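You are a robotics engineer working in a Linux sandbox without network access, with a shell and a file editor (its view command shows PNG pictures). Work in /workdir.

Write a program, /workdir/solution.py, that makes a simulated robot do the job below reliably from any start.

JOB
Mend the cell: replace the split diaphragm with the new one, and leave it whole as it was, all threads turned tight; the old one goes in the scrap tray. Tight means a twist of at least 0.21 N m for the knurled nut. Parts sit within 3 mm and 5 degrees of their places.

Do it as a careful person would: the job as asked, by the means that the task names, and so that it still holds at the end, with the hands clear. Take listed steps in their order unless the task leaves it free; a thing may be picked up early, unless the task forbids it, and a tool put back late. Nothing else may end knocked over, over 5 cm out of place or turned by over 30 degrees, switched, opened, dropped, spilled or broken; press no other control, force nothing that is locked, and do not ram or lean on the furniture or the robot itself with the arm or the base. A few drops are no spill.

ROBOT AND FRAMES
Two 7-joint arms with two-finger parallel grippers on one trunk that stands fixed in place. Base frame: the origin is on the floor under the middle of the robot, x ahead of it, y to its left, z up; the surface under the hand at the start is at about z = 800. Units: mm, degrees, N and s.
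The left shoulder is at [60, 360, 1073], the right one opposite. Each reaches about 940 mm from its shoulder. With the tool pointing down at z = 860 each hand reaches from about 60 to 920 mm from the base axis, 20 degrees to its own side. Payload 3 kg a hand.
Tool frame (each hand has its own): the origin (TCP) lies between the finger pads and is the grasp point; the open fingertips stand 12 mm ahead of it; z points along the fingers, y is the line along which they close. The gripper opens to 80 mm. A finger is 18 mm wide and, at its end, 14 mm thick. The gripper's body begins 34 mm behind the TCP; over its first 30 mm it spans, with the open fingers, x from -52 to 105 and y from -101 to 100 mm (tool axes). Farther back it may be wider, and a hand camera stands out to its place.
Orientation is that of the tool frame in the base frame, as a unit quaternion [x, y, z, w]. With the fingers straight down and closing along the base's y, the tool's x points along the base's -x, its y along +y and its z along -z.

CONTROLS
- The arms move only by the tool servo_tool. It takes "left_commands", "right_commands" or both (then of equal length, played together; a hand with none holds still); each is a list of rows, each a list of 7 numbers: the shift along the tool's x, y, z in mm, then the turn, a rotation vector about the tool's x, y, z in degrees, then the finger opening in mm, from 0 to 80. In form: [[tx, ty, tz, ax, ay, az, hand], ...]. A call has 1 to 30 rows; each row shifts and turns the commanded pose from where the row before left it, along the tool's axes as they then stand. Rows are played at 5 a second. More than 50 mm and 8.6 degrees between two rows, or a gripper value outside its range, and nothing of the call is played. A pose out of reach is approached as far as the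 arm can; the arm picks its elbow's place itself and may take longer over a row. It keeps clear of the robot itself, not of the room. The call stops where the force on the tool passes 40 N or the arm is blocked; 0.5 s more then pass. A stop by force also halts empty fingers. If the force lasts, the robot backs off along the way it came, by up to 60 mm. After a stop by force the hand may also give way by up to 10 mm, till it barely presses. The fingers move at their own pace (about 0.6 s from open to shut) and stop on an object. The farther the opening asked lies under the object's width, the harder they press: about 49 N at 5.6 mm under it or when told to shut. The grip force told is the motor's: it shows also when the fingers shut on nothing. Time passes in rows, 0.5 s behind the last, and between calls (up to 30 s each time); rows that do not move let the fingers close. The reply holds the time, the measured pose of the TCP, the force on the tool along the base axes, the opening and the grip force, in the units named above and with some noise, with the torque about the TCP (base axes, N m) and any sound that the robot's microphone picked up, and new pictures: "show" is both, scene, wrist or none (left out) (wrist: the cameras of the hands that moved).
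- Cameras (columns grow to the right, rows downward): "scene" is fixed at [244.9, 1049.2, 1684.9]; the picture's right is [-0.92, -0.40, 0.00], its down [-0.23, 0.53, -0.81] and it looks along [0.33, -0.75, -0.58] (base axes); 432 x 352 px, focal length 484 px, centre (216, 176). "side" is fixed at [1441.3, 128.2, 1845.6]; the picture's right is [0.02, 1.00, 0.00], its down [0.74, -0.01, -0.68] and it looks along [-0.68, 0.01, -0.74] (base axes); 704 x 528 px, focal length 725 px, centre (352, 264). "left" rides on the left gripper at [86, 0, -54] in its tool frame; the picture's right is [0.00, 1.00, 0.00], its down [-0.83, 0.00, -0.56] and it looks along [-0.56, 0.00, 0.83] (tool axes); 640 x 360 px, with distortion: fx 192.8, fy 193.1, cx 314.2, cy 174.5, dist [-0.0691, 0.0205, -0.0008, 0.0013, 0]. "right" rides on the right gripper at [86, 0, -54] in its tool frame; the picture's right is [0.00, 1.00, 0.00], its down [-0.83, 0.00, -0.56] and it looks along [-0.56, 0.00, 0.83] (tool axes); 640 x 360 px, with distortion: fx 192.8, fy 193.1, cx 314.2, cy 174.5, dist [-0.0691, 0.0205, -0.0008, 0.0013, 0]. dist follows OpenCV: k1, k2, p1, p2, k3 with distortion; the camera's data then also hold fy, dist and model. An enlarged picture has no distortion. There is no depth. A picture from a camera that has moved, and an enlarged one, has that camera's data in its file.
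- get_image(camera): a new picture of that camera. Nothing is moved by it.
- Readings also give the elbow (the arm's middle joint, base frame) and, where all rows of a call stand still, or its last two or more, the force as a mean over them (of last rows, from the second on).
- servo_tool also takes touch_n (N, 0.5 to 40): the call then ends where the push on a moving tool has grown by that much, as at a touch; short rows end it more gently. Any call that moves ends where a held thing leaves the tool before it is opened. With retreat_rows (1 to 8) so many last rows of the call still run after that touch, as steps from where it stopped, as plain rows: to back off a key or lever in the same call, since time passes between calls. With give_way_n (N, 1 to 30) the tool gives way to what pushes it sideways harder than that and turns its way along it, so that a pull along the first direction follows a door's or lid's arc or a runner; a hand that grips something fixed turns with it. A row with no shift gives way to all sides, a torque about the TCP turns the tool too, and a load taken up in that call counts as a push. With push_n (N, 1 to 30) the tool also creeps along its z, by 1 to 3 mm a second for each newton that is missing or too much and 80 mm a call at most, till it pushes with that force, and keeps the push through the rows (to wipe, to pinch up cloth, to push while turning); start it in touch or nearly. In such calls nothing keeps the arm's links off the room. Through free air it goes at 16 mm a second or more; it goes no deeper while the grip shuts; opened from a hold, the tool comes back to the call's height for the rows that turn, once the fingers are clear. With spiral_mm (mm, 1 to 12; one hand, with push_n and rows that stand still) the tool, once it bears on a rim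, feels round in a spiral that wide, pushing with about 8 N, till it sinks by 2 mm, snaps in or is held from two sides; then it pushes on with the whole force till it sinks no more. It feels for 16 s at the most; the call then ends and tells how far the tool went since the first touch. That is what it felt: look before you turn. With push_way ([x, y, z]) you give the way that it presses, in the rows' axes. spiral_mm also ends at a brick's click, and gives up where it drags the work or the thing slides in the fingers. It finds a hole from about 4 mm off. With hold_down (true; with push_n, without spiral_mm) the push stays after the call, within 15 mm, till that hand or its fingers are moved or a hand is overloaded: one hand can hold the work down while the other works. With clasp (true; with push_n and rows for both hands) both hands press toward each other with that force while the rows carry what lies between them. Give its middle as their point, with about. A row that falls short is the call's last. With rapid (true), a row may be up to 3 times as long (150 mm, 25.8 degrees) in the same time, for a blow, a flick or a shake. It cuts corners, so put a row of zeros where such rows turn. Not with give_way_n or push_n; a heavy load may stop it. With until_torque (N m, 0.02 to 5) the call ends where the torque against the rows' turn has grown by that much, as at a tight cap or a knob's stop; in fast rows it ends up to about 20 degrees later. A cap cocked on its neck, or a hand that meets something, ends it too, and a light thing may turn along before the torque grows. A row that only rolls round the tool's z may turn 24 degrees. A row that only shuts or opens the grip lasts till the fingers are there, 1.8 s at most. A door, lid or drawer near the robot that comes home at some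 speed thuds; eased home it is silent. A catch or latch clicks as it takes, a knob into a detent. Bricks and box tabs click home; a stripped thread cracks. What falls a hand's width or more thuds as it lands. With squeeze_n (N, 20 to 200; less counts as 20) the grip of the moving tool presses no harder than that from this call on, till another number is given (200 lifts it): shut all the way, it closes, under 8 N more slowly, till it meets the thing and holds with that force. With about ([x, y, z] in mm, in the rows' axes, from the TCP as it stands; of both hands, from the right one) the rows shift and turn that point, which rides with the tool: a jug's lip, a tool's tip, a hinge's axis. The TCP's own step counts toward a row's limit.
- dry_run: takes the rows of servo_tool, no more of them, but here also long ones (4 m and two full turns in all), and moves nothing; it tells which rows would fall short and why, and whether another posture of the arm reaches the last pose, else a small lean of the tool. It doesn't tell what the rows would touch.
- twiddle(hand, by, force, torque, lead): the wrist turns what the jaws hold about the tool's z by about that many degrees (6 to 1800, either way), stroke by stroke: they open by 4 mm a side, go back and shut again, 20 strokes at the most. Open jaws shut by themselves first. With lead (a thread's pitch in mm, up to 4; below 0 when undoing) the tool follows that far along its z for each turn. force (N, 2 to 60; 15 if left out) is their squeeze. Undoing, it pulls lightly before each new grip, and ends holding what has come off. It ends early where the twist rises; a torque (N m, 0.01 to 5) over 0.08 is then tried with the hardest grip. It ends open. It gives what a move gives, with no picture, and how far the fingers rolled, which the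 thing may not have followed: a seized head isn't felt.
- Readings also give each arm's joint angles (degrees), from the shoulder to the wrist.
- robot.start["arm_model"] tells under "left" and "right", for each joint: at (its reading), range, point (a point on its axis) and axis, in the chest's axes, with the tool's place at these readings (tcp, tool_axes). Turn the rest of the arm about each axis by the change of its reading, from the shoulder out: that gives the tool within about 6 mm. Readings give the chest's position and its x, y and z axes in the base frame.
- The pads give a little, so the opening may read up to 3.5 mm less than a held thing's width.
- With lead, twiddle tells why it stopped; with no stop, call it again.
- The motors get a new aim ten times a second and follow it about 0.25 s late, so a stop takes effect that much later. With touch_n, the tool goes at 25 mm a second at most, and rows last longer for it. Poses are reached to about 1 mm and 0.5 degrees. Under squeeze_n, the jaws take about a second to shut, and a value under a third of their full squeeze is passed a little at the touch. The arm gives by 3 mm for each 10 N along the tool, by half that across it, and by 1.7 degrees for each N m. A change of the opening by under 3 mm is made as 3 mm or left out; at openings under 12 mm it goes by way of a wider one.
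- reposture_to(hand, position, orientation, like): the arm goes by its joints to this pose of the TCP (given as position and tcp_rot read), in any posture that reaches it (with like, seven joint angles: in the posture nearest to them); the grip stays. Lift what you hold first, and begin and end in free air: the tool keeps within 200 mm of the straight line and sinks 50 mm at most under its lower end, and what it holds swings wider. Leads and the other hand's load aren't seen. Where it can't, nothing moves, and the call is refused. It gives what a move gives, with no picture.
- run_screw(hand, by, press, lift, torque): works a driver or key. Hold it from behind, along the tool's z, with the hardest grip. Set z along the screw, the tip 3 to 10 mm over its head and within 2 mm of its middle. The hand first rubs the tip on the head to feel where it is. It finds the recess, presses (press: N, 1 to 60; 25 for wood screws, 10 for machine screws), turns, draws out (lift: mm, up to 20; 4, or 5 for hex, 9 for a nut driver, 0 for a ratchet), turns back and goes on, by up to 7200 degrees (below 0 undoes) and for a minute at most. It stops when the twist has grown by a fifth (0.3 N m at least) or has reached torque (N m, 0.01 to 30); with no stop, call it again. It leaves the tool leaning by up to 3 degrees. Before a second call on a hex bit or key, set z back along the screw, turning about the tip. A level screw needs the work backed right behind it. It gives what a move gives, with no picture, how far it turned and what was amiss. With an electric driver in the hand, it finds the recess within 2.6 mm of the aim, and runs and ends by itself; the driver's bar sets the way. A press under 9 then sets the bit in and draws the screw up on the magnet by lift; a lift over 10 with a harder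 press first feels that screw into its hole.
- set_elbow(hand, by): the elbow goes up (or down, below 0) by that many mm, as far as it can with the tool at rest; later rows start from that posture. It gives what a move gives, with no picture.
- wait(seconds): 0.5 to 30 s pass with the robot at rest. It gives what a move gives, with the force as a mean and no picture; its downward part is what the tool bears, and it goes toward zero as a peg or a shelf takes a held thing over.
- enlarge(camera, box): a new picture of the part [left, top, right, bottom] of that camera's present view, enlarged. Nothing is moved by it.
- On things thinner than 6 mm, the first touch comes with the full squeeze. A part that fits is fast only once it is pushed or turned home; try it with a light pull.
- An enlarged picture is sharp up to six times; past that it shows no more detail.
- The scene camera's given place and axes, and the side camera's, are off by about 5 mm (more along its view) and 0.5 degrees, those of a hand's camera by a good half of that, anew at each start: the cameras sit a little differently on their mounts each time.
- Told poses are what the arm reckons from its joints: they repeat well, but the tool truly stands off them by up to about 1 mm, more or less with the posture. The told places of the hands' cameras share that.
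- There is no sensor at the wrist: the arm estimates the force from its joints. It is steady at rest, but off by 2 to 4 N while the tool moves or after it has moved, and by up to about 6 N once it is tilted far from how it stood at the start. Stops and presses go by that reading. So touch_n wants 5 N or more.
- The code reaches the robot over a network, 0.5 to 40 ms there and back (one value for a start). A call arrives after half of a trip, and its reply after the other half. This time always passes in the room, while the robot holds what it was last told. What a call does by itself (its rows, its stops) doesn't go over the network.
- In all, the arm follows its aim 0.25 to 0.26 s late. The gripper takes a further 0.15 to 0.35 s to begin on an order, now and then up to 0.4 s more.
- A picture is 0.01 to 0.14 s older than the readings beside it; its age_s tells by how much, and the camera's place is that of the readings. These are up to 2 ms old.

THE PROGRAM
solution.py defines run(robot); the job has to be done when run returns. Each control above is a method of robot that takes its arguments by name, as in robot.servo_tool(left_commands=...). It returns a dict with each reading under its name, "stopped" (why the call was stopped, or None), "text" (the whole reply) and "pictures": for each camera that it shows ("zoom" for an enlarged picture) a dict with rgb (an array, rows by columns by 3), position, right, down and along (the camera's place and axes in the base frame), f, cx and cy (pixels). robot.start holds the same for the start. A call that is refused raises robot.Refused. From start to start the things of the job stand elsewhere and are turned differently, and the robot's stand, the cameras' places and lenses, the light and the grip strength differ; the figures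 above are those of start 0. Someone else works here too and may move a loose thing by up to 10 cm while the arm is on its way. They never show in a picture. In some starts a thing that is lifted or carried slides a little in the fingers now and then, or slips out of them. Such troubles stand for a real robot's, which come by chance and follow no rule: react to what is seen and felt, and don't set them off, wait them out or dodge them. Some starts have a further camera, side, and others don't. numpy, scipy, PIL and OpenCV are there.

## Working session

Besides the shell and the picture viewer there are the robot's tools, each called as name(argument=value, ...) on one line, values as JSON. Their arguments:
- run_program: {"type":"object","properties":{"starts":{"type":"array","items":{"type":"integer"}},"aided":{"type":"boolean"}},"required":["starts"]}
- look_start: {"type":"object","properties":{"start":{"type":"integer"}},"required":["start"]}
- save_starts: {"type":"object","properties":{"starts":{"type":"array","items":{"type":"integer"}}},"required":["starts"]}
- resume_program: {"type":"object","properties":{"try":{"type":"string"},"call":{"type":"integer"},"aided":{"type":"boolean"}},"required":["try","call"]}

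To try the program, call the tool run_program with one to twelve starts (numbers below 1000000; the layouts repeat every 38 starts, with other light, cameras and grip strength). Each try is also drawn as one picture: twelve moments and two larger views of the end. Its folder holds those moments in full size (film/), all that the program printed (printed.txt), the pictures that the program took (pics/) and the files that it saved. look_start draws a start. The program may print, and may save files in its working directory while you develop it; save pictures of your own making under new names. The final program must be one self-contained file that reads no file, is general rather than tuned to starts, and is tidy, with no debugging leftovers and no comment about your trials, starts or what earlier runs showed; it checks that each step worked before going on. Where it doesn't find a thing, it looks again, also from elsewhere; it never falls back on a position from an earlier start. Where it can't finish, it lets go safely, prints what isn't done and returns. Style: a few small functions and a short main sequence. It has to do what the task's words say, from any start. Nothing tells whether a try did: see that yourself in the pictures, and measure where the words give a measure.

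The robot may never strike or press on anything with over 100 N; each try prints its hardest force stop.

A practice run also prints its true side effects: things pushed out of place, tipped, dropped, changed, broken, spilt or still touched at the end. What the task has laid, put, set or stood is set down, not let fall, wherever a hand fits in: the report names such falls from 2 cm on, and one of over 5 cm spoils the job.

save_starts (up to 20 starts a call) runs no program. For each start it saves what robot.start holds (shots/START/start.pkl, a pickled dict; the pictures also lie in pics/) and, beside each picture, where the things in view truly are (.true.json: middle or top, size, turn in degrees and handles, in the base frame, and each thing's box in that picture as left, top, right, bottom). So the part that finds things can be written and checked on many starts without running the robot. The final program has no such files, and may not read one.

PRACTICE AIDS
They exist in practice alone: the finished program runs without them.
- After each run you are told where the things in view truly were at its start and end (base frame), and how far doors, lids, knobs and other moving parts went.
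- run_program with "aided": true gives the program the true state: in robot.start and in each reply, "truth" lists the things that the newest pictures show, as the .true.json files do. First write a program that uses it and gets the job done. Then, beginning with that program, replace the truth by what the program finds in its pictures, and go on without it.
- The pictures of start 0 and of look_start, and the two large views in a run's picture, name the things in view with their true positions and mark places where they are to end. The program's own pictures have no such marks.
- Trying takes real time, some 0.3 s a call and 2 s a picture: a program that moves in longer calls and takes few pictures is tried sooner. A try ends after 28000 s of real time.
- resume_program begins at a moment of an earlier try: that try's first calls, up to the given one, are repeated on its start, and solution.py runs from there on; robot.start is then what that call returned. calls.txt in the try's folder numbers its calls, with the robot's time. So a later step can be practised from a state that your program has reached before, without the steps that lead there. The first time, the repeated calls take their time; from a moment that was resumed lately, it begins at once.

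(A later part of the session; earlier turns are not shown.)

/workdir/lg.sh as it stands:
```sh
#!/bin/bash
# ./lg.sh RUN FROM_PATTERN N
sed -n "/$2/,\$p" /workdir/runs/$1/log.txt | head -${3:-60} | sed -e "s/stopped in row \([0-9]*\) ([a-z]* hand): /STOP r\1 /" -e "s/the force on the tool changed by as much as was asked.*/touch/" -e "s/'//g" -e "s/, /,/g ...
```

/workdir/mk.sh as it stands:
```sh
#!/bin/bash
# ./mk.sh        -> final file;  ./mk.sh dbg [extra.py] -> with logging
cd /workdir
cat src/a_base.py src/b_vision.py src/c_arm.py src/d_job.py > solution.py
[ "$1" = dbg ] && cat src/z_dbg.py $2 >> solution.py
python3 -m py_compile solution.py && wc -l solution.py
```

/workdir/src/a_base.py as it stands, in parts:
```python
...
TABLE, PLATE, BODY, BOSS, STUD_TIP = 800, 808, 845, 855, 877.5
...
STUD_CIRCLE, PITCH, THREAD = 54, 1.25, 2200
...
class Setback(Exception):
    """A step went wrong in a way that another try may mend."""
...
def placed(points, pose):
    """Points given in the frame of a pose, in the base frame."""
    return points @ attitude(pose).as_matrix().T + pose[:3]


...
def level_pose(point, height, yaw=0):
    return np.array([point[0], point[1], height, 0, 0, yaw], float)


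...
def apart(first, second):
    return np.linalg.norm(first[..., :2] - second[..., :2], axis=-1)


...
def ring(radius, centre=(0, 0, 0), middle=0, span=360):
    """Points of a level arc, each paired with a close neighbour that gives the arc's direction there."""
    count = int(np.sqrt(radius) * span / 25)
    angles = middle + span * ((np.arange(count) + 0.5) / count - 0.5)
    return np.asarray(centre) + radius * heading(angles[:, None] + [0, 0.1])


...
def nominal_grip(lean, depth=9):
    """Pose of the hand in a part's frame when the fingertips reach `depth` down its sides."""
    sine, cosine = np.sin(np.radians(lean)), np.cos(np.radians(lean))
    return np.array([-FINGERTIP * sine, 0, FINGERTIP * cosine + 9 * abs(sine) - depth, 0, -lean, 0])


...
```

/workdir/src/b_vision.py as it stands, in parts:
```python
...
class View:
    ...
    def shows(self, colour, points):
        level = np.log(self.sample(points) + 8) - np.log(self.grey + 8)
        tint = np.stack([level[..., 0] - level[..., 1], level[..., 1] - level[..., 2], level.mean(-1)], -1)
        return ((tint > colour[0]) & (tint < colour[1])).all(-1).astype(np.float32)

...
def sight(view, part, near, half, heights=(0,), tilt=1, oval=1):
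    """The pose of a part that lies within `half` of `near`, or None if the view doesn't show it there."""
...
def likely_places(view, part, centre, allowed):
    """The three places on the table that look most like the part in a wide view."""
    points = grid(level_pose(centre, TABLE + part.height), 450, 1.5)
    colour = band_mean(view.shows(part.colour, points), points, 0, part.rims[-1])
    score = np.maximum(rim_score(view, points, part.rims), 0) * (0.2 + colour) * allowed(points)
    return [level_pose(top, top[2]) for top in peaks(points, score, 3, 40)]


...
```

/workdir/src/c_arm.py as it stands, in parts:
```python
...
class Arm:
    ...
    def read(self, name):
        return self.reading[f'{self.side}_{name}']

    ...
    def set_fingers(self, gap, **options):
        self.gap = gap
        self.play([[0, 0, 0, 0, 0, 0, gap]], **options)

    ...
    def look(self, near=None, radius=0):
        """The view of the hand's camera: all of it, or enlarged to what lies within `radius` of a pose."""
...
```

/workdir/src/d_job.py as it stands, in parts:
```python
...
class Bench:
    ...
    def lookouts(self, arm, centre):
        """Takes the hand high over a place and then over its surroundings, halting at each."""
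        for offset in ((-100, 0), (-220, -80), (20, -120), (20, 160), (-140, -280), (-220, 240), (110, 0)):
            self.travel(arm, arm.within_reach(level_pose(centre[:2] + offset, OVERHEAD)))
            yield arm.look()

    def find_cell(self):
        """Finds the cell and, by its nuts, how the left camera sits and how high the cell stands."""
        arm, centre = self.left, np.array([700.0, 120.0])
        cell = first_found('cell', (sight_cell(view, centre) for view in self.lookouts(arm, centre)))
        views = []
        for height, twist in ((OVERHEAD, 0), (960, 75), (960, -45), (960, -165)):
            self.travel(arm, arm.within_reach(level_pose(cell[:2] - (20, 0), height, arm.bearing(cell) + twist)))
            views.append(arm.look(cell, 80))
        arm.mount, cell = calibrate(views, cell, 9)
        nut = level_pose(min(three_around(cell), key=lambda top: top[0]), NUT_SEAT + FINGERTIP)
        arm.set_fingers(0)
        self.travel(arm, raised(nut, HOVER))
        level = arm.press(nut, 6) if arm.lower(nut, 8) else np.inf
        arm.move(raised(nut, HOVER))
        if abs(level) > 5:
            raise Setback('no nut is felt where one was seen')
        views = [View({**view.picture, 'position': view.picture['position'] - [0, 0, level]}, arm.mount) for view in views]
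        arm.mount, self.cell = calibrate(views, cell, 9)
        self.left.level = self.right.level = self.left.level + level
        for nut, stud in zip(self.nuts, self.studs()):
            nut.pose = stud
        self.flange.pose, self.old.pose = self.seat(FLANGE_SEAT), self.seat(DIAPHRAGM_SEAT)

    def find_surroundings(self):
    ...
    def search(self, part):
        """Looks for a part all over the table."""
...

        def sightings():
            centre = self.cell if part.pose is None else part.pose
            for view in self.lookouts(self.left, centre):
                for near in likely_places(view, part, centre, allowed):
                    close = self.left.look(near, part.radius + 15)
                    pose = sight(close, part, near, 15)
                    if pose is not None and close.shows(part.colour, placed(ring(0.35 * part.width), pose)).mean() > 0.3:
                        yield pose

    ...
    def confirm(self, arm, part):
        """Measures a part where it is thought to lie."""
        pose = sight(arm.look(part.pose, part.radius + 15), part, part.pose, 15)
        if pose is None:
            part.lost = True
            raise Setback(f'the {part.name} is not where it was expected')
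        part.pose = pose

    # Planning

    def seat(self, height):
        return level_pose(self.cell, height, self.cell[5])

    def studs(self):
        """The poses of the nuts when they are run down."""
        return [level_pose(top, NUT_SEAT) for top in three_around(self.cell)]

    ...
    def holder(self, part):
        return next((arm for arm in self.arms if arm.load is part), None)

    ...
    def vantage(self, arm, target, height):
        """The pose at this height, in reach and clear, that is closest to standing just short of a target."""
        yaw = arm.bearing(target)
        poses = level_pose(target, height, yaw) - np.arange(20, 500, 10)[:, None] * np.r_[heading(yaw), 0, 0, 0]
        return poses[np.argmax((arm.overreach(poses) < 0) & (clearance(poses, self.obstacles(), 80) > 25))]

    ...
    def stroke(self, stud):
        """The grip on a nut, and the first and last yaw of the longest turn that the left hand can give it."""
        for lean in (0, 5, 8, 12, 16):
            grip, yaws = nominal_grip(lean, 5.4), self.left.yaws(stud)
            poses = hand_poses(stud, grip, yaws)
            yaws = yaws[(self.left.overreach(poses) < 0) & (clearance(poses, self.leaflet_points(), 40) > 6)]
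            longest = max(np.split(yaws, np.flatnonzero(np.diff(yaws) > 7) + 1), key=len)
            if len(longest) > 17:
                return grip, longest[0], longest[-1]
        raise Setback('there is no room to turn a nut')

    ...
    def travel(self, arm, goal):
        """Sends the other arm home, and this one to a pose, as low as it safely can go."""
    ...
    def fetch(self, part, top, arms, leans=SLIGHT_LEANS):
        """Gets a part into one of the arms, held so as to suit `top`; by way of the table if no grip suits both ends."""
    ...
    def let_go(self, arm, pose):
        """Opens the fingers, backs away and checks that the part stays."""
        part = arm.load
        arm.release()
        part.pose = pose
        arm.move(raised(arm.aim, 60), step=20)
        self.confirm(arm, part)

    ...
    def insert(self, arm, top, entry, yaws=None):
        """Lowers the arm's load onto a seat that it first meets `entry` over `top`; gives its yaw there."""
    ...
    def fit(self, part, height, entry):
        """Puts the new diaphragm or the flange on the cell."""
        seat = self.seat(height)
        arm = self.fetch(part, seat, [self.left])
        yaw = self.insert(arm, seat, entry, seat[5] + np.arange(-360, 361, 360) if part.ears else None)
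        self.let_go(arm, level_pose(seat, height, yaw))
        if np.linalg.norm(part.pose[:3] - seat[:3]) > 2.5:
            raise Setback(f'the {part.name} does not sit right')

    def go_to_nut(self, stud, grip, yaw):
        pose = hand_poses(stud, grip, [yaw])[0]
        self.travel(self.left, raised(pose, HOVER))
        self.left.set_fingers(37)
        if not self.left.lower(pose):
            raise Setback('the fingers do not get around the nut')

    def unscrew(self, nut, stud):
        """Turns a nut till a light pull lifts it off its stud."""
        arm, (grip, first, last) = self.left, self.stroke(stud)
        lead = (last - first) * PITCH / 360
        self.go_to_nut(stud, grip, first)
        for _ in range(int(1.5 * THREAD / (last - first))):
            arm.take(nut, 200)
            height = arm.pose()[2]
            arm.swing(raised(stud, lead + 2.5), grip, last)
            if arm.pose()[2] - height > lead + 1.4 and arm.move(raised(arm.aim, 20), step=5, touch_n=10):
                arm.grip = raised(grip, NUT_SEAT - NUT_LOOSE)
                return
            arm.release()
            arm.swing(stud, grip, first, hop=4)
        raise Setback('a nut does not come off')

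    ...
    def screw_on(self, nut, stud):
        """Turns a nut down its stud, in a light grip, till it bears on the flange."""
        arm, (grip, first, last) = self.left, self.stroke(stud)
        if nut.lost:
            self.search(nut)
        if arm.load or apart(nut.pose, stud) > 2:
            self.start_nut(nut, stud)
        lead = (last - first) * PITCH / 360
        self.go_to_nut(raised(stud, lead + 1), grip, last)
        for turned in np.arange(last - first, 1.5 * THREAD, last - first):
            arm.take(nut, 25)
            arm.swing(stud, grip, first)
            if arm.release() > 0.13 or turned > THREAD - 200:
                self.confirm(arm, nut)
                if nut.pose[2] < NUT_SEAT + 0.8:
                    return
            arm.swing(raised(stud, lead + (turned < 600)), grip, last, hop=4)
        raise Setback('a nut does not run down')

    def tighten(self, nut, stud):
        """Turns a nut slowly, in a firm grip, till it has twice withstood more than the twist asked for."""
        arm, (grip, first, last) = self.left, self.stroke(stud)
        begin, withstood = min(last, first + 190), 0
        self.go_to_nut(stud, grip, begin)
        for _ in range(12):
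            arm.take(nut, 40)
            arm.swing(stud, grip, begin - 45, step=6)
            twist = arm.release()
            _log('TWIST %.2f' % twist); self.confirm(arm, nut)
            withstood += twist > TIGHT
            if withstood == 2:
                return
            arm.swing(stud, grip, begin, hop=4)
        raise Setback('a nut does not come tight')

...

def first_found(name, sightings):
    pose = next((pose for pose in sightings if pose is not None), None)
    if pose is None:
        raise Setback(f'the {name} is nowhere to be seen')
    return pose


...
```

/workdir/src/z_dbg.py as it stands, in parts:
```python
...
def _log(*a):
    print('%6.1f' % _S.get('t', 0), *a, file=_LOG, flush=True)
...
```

```bash
cd /workdir && python3 - <<'E'
def sub(f,a,b,n=1):
    s=open(f).read(); assert s.count(a)>=1,(f,a); open(f,'w').write(s.replace(a,b) if n==0 else s.replace(a,b,n))
A,B,C,D='src/a_base.py','src/b_vision.py','src/c_arm.py','src/d_job.py'
s=open(D).read()
i,j=s.index('        def sightings():'),s.index('    # Planning')
s=s[:i]+'''        def candidates():
            centre = self.cell if part.pose is None else part.pose
            if part.pose is not None:
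                self.travel(arm, self.vantage(arm, centre, 1000))
                yield level_pose(centre, BODY, centre[5]), 40, np.arange(TABLE + part.height, 905, 5) - BODY
            for view in self.lookouts(arm, centre):
                for near in likely_places(view, part, centre, allowed):
                    yield level_pose(near, near[2], centre[5]), 15, (0, 8)

        def sighting(near, half, heights):
            view = arm.look(near, part.radius + half)
            pose = sight(view, part, near, half, heights, tilt=3)
            if pose is None or any(np.linalg.norm(pose[:3] - other[:3]) < 15 for other in others):
                return None
            return pose if view.shows(part.colour, placed(ring(0.4 * part.width), pose)).mean() > 0.3 else None

        arm = self.left
        arm.set_fingers(80)
        part.pose, part.lost = first_found(part.name, (sighting(*candidate) for candidate in candidates())), False

    def confirm(self, arm, part, heights=(0,)):
        """Measures a part where it is thought to lie."""
        pose = sight(arm.look(part.pose, part.radius + 15), part, part.pose, 15, heights)
        if pose is None:
            part.lost = True
            raise Setback(f'the {part.name} is not where it was expected')
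        part.pose = pose

'''+s[j:]
open(D,'w').write(s)
sub(D,'''                self.confirm(arm, nut)
                if nut''','''                nut.pose = stud
                self.confirm(arm, nut, (0, 3, 6))
                if nut''')
sub(D,"nominal_grip(lean, 5.4)","nominal_grip(lean, 4.9)")
sub(D,"_log('TWIST %.2f' % twist); self.confirm(arm, nut)","_log('TWIST %.2f' % twist)")
sub(D,'''        seat = self.seat(height)
        arm = self.fetch(part, seat, [self.left])
        yaw = self.insert(arm, seat, entry, seat[5] + np.arange(-360, 361, 360) if part.ears else None)
        self.let_go(arm, level_pose(seat, height, yaw))
        if np.linalg.norm(part.pose[:3] - seat[:3]) > 2.5:
''','''        seat = self.seat(height)
        if part.lost:
            self.search(part)
        if self.holder(part) or not sits(part, seat):
            arm = self.fetch(part, seat, [self.left])
            yaw = self.insert(arm, seat, entry, seat[5] + np.arange(-360, 361, 360) if part.ears else None)
            self.let_go(arm, level_pose(seat, height, yaw))
        if not sits(part, seat):
''')
sub(D,'''def first_found(''','''def sits(part, seat):
    return np.linalg.norm(part.pose[:3] - seat[:3]) < 2.2 and np.hypot(*part.pose[3:5]) < 3


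def first_found(''')
sub(D,'''        lead = (last - first) * PITCH / 360
        self.go_to_nut(stud, grip, first)
''','''        if nut.lost:
            self.search(nut)
        if arm.load or apart(nut.pose, stud) > 3:
            return
        lead = (last - first) * PITCH / 360
        self.go_to_nut(stud, grip, first)
''')
E
./mk.sh dbg
```

```text
1068 solution.py
```

run_program(starts=[1,2,9,10,13,20], aided=true)

```text
start 1: the program ran to its end; ended at 1130 s after 662 calls; force stops 0; side effects: none; picture: runs/016_start1/film.png
truly, at the start (base frame, mm): new diaphragm middle [594.0, -94.0, 805.0], turned 33.0 degrees; clamp flange middle [661.0, 33.0, 869.0], turned -92.0 degrees; knurled nut middle [702.0, 32.0, 876.0], turned -92.0 degrees; knurled nut middle [619.0, -12.0, 876.0], turned -92.0 degrees; knurled nut middle [623.0, 82.0, 876.0], turned -92.0 degrees; split diaphragm middle [648.0, 34.0, 852.0], turned -92.0 degrees; scrap tray top [614.0, -295.0, 803.0], turned -92.0 degrees; scrap tray middle [614.0, -295.0, 815.0], turned -92.0 degrees; leaflet middle [927.0, 103.0, 933.0], turned -96.0 degrees
truly, at the end (base frame, mm): new diaphragm middle [648.0, 34.0, 852.0], turned 110.0 degrees; clamp flange middle [661.0, 33.0, 869.0], turned -92.0 degrees; knurled nut middle [702.0, 32.0, 876.0], turned -79.0 degrees; knurled nut middle [619.0, -12.0, 876.0], turned -65.0 degrees; knurled nut middle [623.0, 82.0, 876.0], turned -70.0 degrees; split diaphragm middle [615.0, -294.0, 809.0], turned -101.0 degrees; scrap tray top [614.0, -295.0, 803.0], turned -92.0 degrees; retest tray middle [550.0, -608.0, 817.0], turned -94.0 degrees; scrap tray middle [614.0, -295.0, 815.0], turned -92.0 degrees
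truly, parts that move: lab balance tare button slides from 0 (shut) to 2 (open) mm: -0 at the start, -0 to -0 on the way, -0 at the end
Trying again: a nut does not come tight.
Trying again: a nut does not come tight.
Trying again: a nut does not come tight.
Trying again: a nut does not come tight.
Not done: tighten a nut, and all steps after it (a nut does not come tight).

start 2: the program ran to its end; ended at 1179 s after 708 calls; force stops 0; side effects: none; picture: runs/016_start2/film.png
truly, at the start (base frame, mm): new diaphragm middle [672.0, 82.0, 805.0], turned 119.0 degrees; clamp flange middle [771.0, 225.0, 869.0], turned -83.0 degrees; knurled nut middle [811.0, 230.0, 876.0], turned -83.0 degrees; knurled nut middle [737.0, 174.0, 876.0], turned -83.0 degrees; knurled nut middle [726.0, 266.0, 876.0], turned -83.0 degrees; split diaphragm middle [758.0, 223.0, 852.0], turned -83.0 degrees; scrap tray top [787.0, -46.0, 803.0], turned -178.0 degrees; scrap tray middle [787.0, -46.0, 815.0], turned -178.0 degrees
truly, at the end (base frame, mm): new diaphragm middle [758.0, 223.0, 852.0], turned 110.0 degrees; clamp flange middle [771.0, 225.0, 869.0], turned -83.0 degrees; knurled nut middle [811.0, 230.0, 876.0], turned -59.0 degrees; knurled nut middle [737.0, 174.0, 876.0], turned -61.0 degrees; knurled nut middle [726.0, 266.0, 876.0], turned -44.0 degrees; split diaphragm middle [787.0, -46.0, 809.0], turned -62.0 degrees; scrap tray top [787.0, -46.0, 803.0], turned -178.0 degrees
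Trying again: the new diaphragm does not go home.
Trying again: the new diaphragm does not sit right.
Trying again: the new diaphragm is not where it was expected.
Trying again: the nut slipped out of the fingers.
Trying again: a nut does not come tight.
Trying again: a nut does not come tight.
Trying again: a nut does not come tight.
Trying again: a nut does not come tight.
Not done: tighten a nut, and all steps after it (a nut does not come tight).

start 9: the program ran to its end; ended at 1340 s after 801 calls; force stops 0; side effects: none; picture: runs/016_start9/film.png
truly, at the start (base frame, mm): new diaphragm middle [784.0, -139.0, 805.0], turned 30.0 degrees; clamp flange middle [763.0, 44.0, 869.0], turned -93.0 degrees; knurled nut middle [804.0, 42.0, 876.0], turned -93.0 degrees; knurled nut middle [720.0, -1.0, 876.0], turned -93.0 degrees; knurled nut middle [725.0, 93.0, 876.0], turned -93.0 degrees; split diaphragm middle [750.0, 45.0, 852.0], turned -93.0 degrees; scrap tray top [712.0, -284.0, 803.0], turned -93.0 degrees; scrap tray middle [712.0, -284.0, 815.0], turned -93.0 degrees
truly, at the end (base frame, mm): new diaphragm middle [750.0, 45.0, 852.0], turned -170.0 degrees; clamp flange middle [764.0, 44.0, 869.0], turned -93.0 degrees; knurled nut middle [804.0, 42.0, 876.0], turned -104.0 degrees; knurled nut middle [720.0, -1.0, 876.0], turned -63.0 degrees; knurled nut middle [725.0, 93.0, 876.0], turned -54.0 degrees; split diaphragm middle [714.0, -283.0, 809.0], turned -92.0 degrees; scrap tray top [712.0, -284.0, 803.0], turned -93.0 degrees; retest tray middle [644.0, -596.0, 817.0], turned -95.0 degrees
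truly, parts that move: lab balance tare button slides from 0 (shut) to 2 (open) mm: -0 at the start, -0 to -0 on the way, -0 at the end
Trying again: the new diaphragm slipped out of the fingers.
Trying again: the nut sat badly in the fingers.
Trying again: a nut does not come tight.
Trying again: a nut does not come tight.
Trying again: a nut does not come tight.
Trying again: a nut does not come tight.
Not done: tighten a nut, and all steps after it (a nut does not come tight).

start 10: the program ran to its end; ended at 1145 s after 665 calls; force stops 0; side effects: none; picture: runs/016_start10/film.png
truly, at the start (base frame, mm): new diaphragm middle [767.0, -14.0, 805.0], turned -69.0 degrees; clamp flange middle [663.0, 67.0, 869.0], turned -87.0 degrees; knurled nut middle [704.0, 69.0, 876.0], turned -87.0 degrees; knurled nut middle [625.0, 18.0, 876.0], turned -87.0 degrees; knurled nut middle [621.0, 112.0, 876.0], turned -87.0 degrees; split diaphragm middle [650.0, 66.0, 852.0], turned -87.0 degrees; scrap tray top [646.0, -264.0, 803.0], turned -87.0 degrees; scrap tray middle [646.0, -264.0, 815.0], turned -87.0 degrees
truly, at the end (base frame, mm): new diaphragm middle [650.0, 66.0, 852.0], turned 91.0 degrees; clamp flange middle [664.0, 66.0, 869.0], turned -88.0 degrees; knurled nut middle [704.0, 69.0, 876.0], turned -75.0 degrees; knurled nut middle [625.0, 18.0, 876.0], turned -66.0 degrees; knurled nut middle [621.0, 112.0, 876.0], turned -58.0 degrees; split diaphragm middle [646.0, -264.0, 809.0], turned -90.0 degrees; scrap tray top [646.0, -264.0, 803.0], turned -87.0 degrees; retest tray middle [610.0, -581.0, 817.0], turned -89.0 degrees
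truly, parts that move: lab balance tare button slides from 0 (shut) to 2 (open) mm: -0 at the start, -0 to -0 on the way, -0 at the end
Trying again: a nut does not come tight.
Trying again: a nut does not come tight.
Trying again: a nut does not come tight.
Trying again: a nut does not come tight.
Not done: tighten a nut, and all steps after it (a nut does not come tight).

start 13: the program ran to its end; ended at 1206 s after 710 calls; force stops 0; side effects: none; picture: runs/016_start13/film.png
truly, at the start (base frame, mm): new diaphragm middle [828.0, -98.0, 805.0], turned 167.0 degrees; clamp flange middle [711.0, 103.0, 869.0], turned -91.0 degrees; knurled nut middle [752.0, 103.0, 876.0], turned -91.0 degrees; knurled nut middle [670.0, 57.0, 876.0], turned -91.0 degrees; knurled nut middle [671.0, 150.0, 876.0], turned -91.0 degrees; split diaphragm middle [698.0, 103.0, 852.0], turned -91.0 degrees; scrap tray top [579.0, -166.0, 803.0], turned -179.0 degrees; scrap tray middle [579.0, -166.0, 815.0], turned -179.0 degrees
truly, at the end (base frame, mm): new diaphragm middle [697.0, 103.0, 852.0], turned -134.0 degrees; clamp flange middle [711.0, 103.0, 869.0], turned -91.0 degrees; knurled nut middle [752.0, 103.0, 876.0], turned -66.0 degrees; knurled nut middle [670.0, 57.0, 876.0], turned -71.0 degrees; knurled nut middle [671.0, 150.0, 876.0], turned -63.0 degrees; split diaphragm middle [578.0, -167.0, 809.0], turned -118.0 degrees; scrap tray top [579.0, -166.0, 803.0], turned -179.0 degrees; retest tray middle [619.0, -541.0, 817.0], turned -93.0 degrees
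Trying again: the new diaphragm does not go home.
Trying again: the new diaphragm sat badly in the fingers.
Trying again: a nut does not come tight.
Trying again: a nut does not come tight.
Trying again: a nut does not come tight.
Trying again: a nut does not come tight.
Not done: tighten a nut, and all steps after it (a nut does not come tight).

start 20: the program ran to its end; ended at 1126 s after 664 calls; force stops 0; side effects: none; picture: runs/016_start20/film.png
truly, at the start (base frame, mm): new diaphragm middle [683.0, 108.0, 805.0], turned 130.0 degrees; clamp flange middle [761.0, 234.0, 869.0], turned -88.0 degrees; knurled nut middle [802.0, 235.0, 876.0], turned -88.0 degrees; knurled nut middle [723.0, 185.0, 876.0], turned -88.0 degrees; knurled nut middle [719.0, 279.0, 876.0], turned -88.0 degrees; scrap tray top [813.0, 44.0, 803.0], turned -6.0 degrees; scrap tray middle [813.0, 44.0, 815.0], turned -6.0 degrees; retest tray middle [706.0, -414.0, 817.0], turned -90.0 degrees
truly, at the end (base frame, mm): new diaphragm middle [748.0, 233.0, 852.0], turned 59.0 degrees; clamp flange middle [761.0, 233.0, 869.0], turned -87.0 degrees; knurled nut middle [802.0, 235.0, 876.0], turned -64.0 degrees; knurled nut middle [723.0, 185.0, 876.0], turned -51.0 degrees; knurled nut middle [719.0, 279.0, 876.0], turned -52.0 degrees; split diaphragm middle [814.0, 45.0, 809.0], turned -70.0 degrees; scrap tray top [813.0, 44.0, 803.0], turned -6.0 degrees
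Trying again: a nut does not come tight.
Trying again: a nut does not come tight.
Trying again: a nut does not come tight.
Trying again: a nut does not come tight.
Not done: tighten a nut, and all steps after it (a nut does not come tight).
```

```bash
cd /workdir; for s in 1 2 9 10 13 20; do echo "start $s: $(grep TWIST runs/016_start$s/log.txt | awk '{printf "%s ", $3}' | cut -c1-200)"; done; ./lg.sh 016_start1 "= tighten" 24 200; python3 - <<'E'
import re
for s in (1,2,9,10,13,20):
    L=open(f'/workdir/runs/016_start{s}/log.txt').read().split('\n'); out=[]
    for i,l in enumerate(L):
        if "'squeeze_n': 25" in l:
            g=lambda l:float(re.search(r'T \[([^]]*)\]',l).group(1).split(',')[2])
            out.append('%.2f'%(g(L[i+1])-g(L[i+2])))
        if '= screw' in l: out.append('|')
    print(s,' '.join(out))
E
```

```text
start 1: -0.15 -0.12 -0.04 0.03 -0.10 -0.06 -0.06 -0.03 0.04 0.03 -0.02 0.05 0.01 0.04 0.00 0.03 -0.11 -0.01 0.03 0.05 0.04 0.02 -0.02 0.04 -0.06 -0.02 -0.06 -0.02 -0.06 0.08 0.04 -0.03 0.05 0.08 0.09 -0.02 0.
start 2: 0.12 0.07 0.01 0.04 0.02 -0.07 -0.03 -0.04 -0.01 -0.09 -0.08 -0.01 -0.07 -0.19 -0.08 -0.16 -0.08 -0.02 0.00 0.00 -0.05 -0.11 -0.05 0.02 -0.10 0.09 -0.07 -0.10 -0.02 0.02 0.07 0.01 0.05 0.00 0.09 0.08 
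start 9: 0.06 -0.05 0.05 0.10 0.08 0.20 0.07 0.22 0.10 0.13 0.11 0.19 0.17 0.06 -0.02 0.18 0.21 0.15 0.21 0.06 0.19 0.19 0.02 0.10 0.12 0.15 0.14 0.18 0.04 0.17 0.07 0.26 0.08 0.19 0.23 0.01 0.15 0.21 0.26 0.2
start 10: -0.05 -0.14 -0.06 -0.19 -0.04 -0.06 -0.07 -0.12 -0.05 -0.15 -0.20 -0.03 -0.06 -0.08 -0.07 0.01 -0.02 -0.10 -0.02 -0.02 0.01 0.00 -0.17 0.02 -0.02 -0.01 -0.11 0.02 -0.05 -0.09 -0.07 0.00 0.00 0.02 0.00
start 13: 0.18 -0.01 0.07 0.09 -0.07 0.09 0.10 0.08 0.12 0.01 -0.02 0.09 0.06 0.03 0.16 -0.04 -0.04 0.12 0.08 0.15 -0.11 0.02 -0.24 -0.07 -0.20 -0.06 -0.07 -0.05 -0.04 -0.05 -0.03 -0.04 -0.03 -0.05 -0.03 -0.05 
start 20: 0.05 -0.05 0.07 -0.17 0.00 0.05 0.05 -0.03 0.04 0.02 0.25 -0.02 -0.01 0.21 0.21 0.23 0.00 0.17 0.07 0.22 0.15 0.05 0.07 0.20 0.15 0.04 -0.05 0.16 0.04 0.20 -0.06 0.12 0.07 -0.03 0.10 0.18 0.25 0.11 0.
 750.8 ===== tighten a nut call 396
 754.6 #397 l 16 {rapid: True} p [702.0,31.7,929.0] F [-2.2,-1.1,1.6] T [0.09,-0.29,-0.06] o 36.8 0.1 j [35,40,-10,82,8,59,0] 
 755.4 #398 l 1 {} p [702.0,31.7,929.1] F [-2.1,-1.1,1.6] T [0.08,-0.3,-0.04] o 36.8 0.0 j [35,40,-10,82,8,59,0] 
 757.1 #399 l 6 {touch_n: 8} p [702.0,31.8,906.0] F [0.0,-0.3,0.1] T [0.07,-0.14,0.0] o 36.8 0.1 j [35,41,-10,83,8,57,0] 
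 758.2 #400 l 3 {touch_n: 8} p [702.2,31.9,898.4] F [-2.5,-0.5,0.7] T [0.05,-0.32,0.08] o 36.8 0.0 j [35,42,-10,83,8,56,0] 
 759.1 #401 l 2 {touch_n: 8} p [702.4,31.6,893.5] F [-2.1,0.4,2.1] T [-0.06,-0.26,0.04] o 36.8 0.0 j [35,42,-10,83,8,55,0] 
 760.2 #402 l 1 {squeeze_n: 40} p [702.4,31.6,893.4] F [-2.3,-0.7,2.1] T [-0.04,-0.24,-0.02] o 26.0 35.9 j [34,42,-10,83,8,55,0] 
 762.3 #403 l 8 {} p [702.1,32.1,893.6] F [-2.8,-0.6,-0.5] T [0.04,-0.23,-0.11] o 26.4 36.7 j [28,42,-1,83,1,55,-41] 
 763.4 #404 l 1 {} p [702.1,32.1,893.6] F [-1.5,-0.7,-0.8] T [-0.02,-0.1,0.04] o 36.2 0.0 j [28,42,-1,83,1,55,-41] 
 763.4 TWIST -0.15
 764.8 #405 l 4 {} p [702.1,32.0,893.9] F [-1.7,1.3,0.3] T [-0.19,-0.24,-0.01] o 36.2 0.1 j [34,42,-8,84,7,55,0] 
 766.1 #406 l 1 {squeeze_n: 40} p [702.0,31.8,893.8] F [-2.9,-2.5,0.2] T [0.12,-0.28,0.0] o 26.8 36.9 j [34,42,-8,84,7,55,0] 
 768.2 #407 l 8 {} p [702.1,31.9,893.8] F [-2.3,0.0,1.5] T [-0.1,0.05,-0.05] o 26.4 33.3 j [28,42,-2,84,1,55,-42] 
 769.1 #408 l 1 {} p [702.1,31.9,893.8] F [-2.3,-0.2,1.2] T [0.03,-0.14,0.07] o 36.2 0.1 j [28,42,-2,84,1,55,-42] 
 769.1 TWIST -0.12
 770.4 #409 l 4 {} p [702.1,31.9,894.0] F [-0.3,-1.2,0.7] T [0.14,-0.05,-0.04] o 36.2 0.1 j [34,42,-9,84,7,55,0] 
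 771.5 #410 l 1 {squeeze_n: 40} p [702.0,31.8,893.8] F [-2.0,-3.2,-0.1] T [0.35,-0.18,-0.04] o 26.8 35.5 j [34,42,-9,84,7,55,0] 
 773.6 #411 l 8 {} p [702.2,31.7,893.8] F [-0.4,0.9,0.5] T [-0.13,0.14,-0.06] o 26.4 33.9 j [27,42,0,84,0,55,-41] 
 774.7 #412 l 1 {} p [702.2,31.7,893.9] F [-0.2,0.8,0.3] T [-0.07,0.04,-0.02] o 36.2 0.0 j [27,42,0,84,0,55,-41] 
 774.7 TWIST -0.04
 776.0 #413 l 4 {} p [702.1,31.9,893.7] F [-1.6,-0.9,2.4] T [0.11,-0.16,0.05] o 36.2 0.1 j [34,42,-9,84,8,55,0] 
 777.4 #414 l 1 {squeeze_n: 40} p [702.1,31.7,893.7] F [-1.5,-1.2,1.5] T [0.23,-0.19,0.01] o 26.8 36.4 j [34,42,-9,84,8,55,0] 
 779.5 #415 l 8 {} p [702.1,31.9,893.7] F [-1.0,-0.3,-1.3] T [0.0,-0.25,-0.03] o 26.4 33.7 j [28,42,-1,84,0,55,-41] 
 780.6 #416 l 1 {} p [702.1,31.9,893.7] F [-0.5,0.2,-1.3] T [-0.06,-0.17,-0.06] o 36.2 0.1 j [28,42,-1,84,0,55,-41] 
1 | -0.07 0.03 -0.03 -0.02 -0.06 -0.03 0.17 | 0.05 0.02 -0.02 -0.02 -0.04 -0.02 0.13 -0.17 | -0.06 -0.04 -0.02 0.04 0.02 -0.05 0.14
2 | -0.01 -0.07 -0.03 -0.02 -0.02 0.13 0.11 0.12 | -0.03 -0.03 0.03 -0.02 -0.06 0.02 0.11 0.15 | -0.01 -0.09 -0.03 0.02 -0.08 0.03 -0.06 -0.06
9 | 0.04 -0.03 0.04 0.03 0.01 -0.01 -0.03 -0.02 0.05 0.07 0.03 -0.02 -0.04 -0.05 0.00 -0.03 0.04 0.02 0.14 | 0.01 0.03 -0.05 0.03 -0.04 -0.04 0.22 | 0.06 -0.04 -0.02 -0.02 -0.02 0.01 -0.09 -0.01
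10 | 0.02 0.00 0.05 0.03 0.07 0.02 -0.07 0.00 | -0.07 0.07 0.04 -0.03 0.02 -0.03 0.21 | -0.04 -0.04 -0.07 -0.02 0.02 0.01 0.14
13 | 0.04 0.15 0.00 -0.14 0.12 -0.03 -0.17 0.07 | 0.01 -0.01 -0.13 0.02 0.21 -0.02 -0.01 -0.31 | 0.06 -0.07 -0.09 -0.16 0.07 -0.07 -0.10 -0.21
20 | 0.05 0.03 0.02 0.05 0.05 -0.01 0.15 | -0.04 0.01 0.01 -0.02 -0.01 0.05 -0.24 -0.26 | -0.05 -0.03 -0.06 -0.01 0.00 0.03 -0.12 0.12
```

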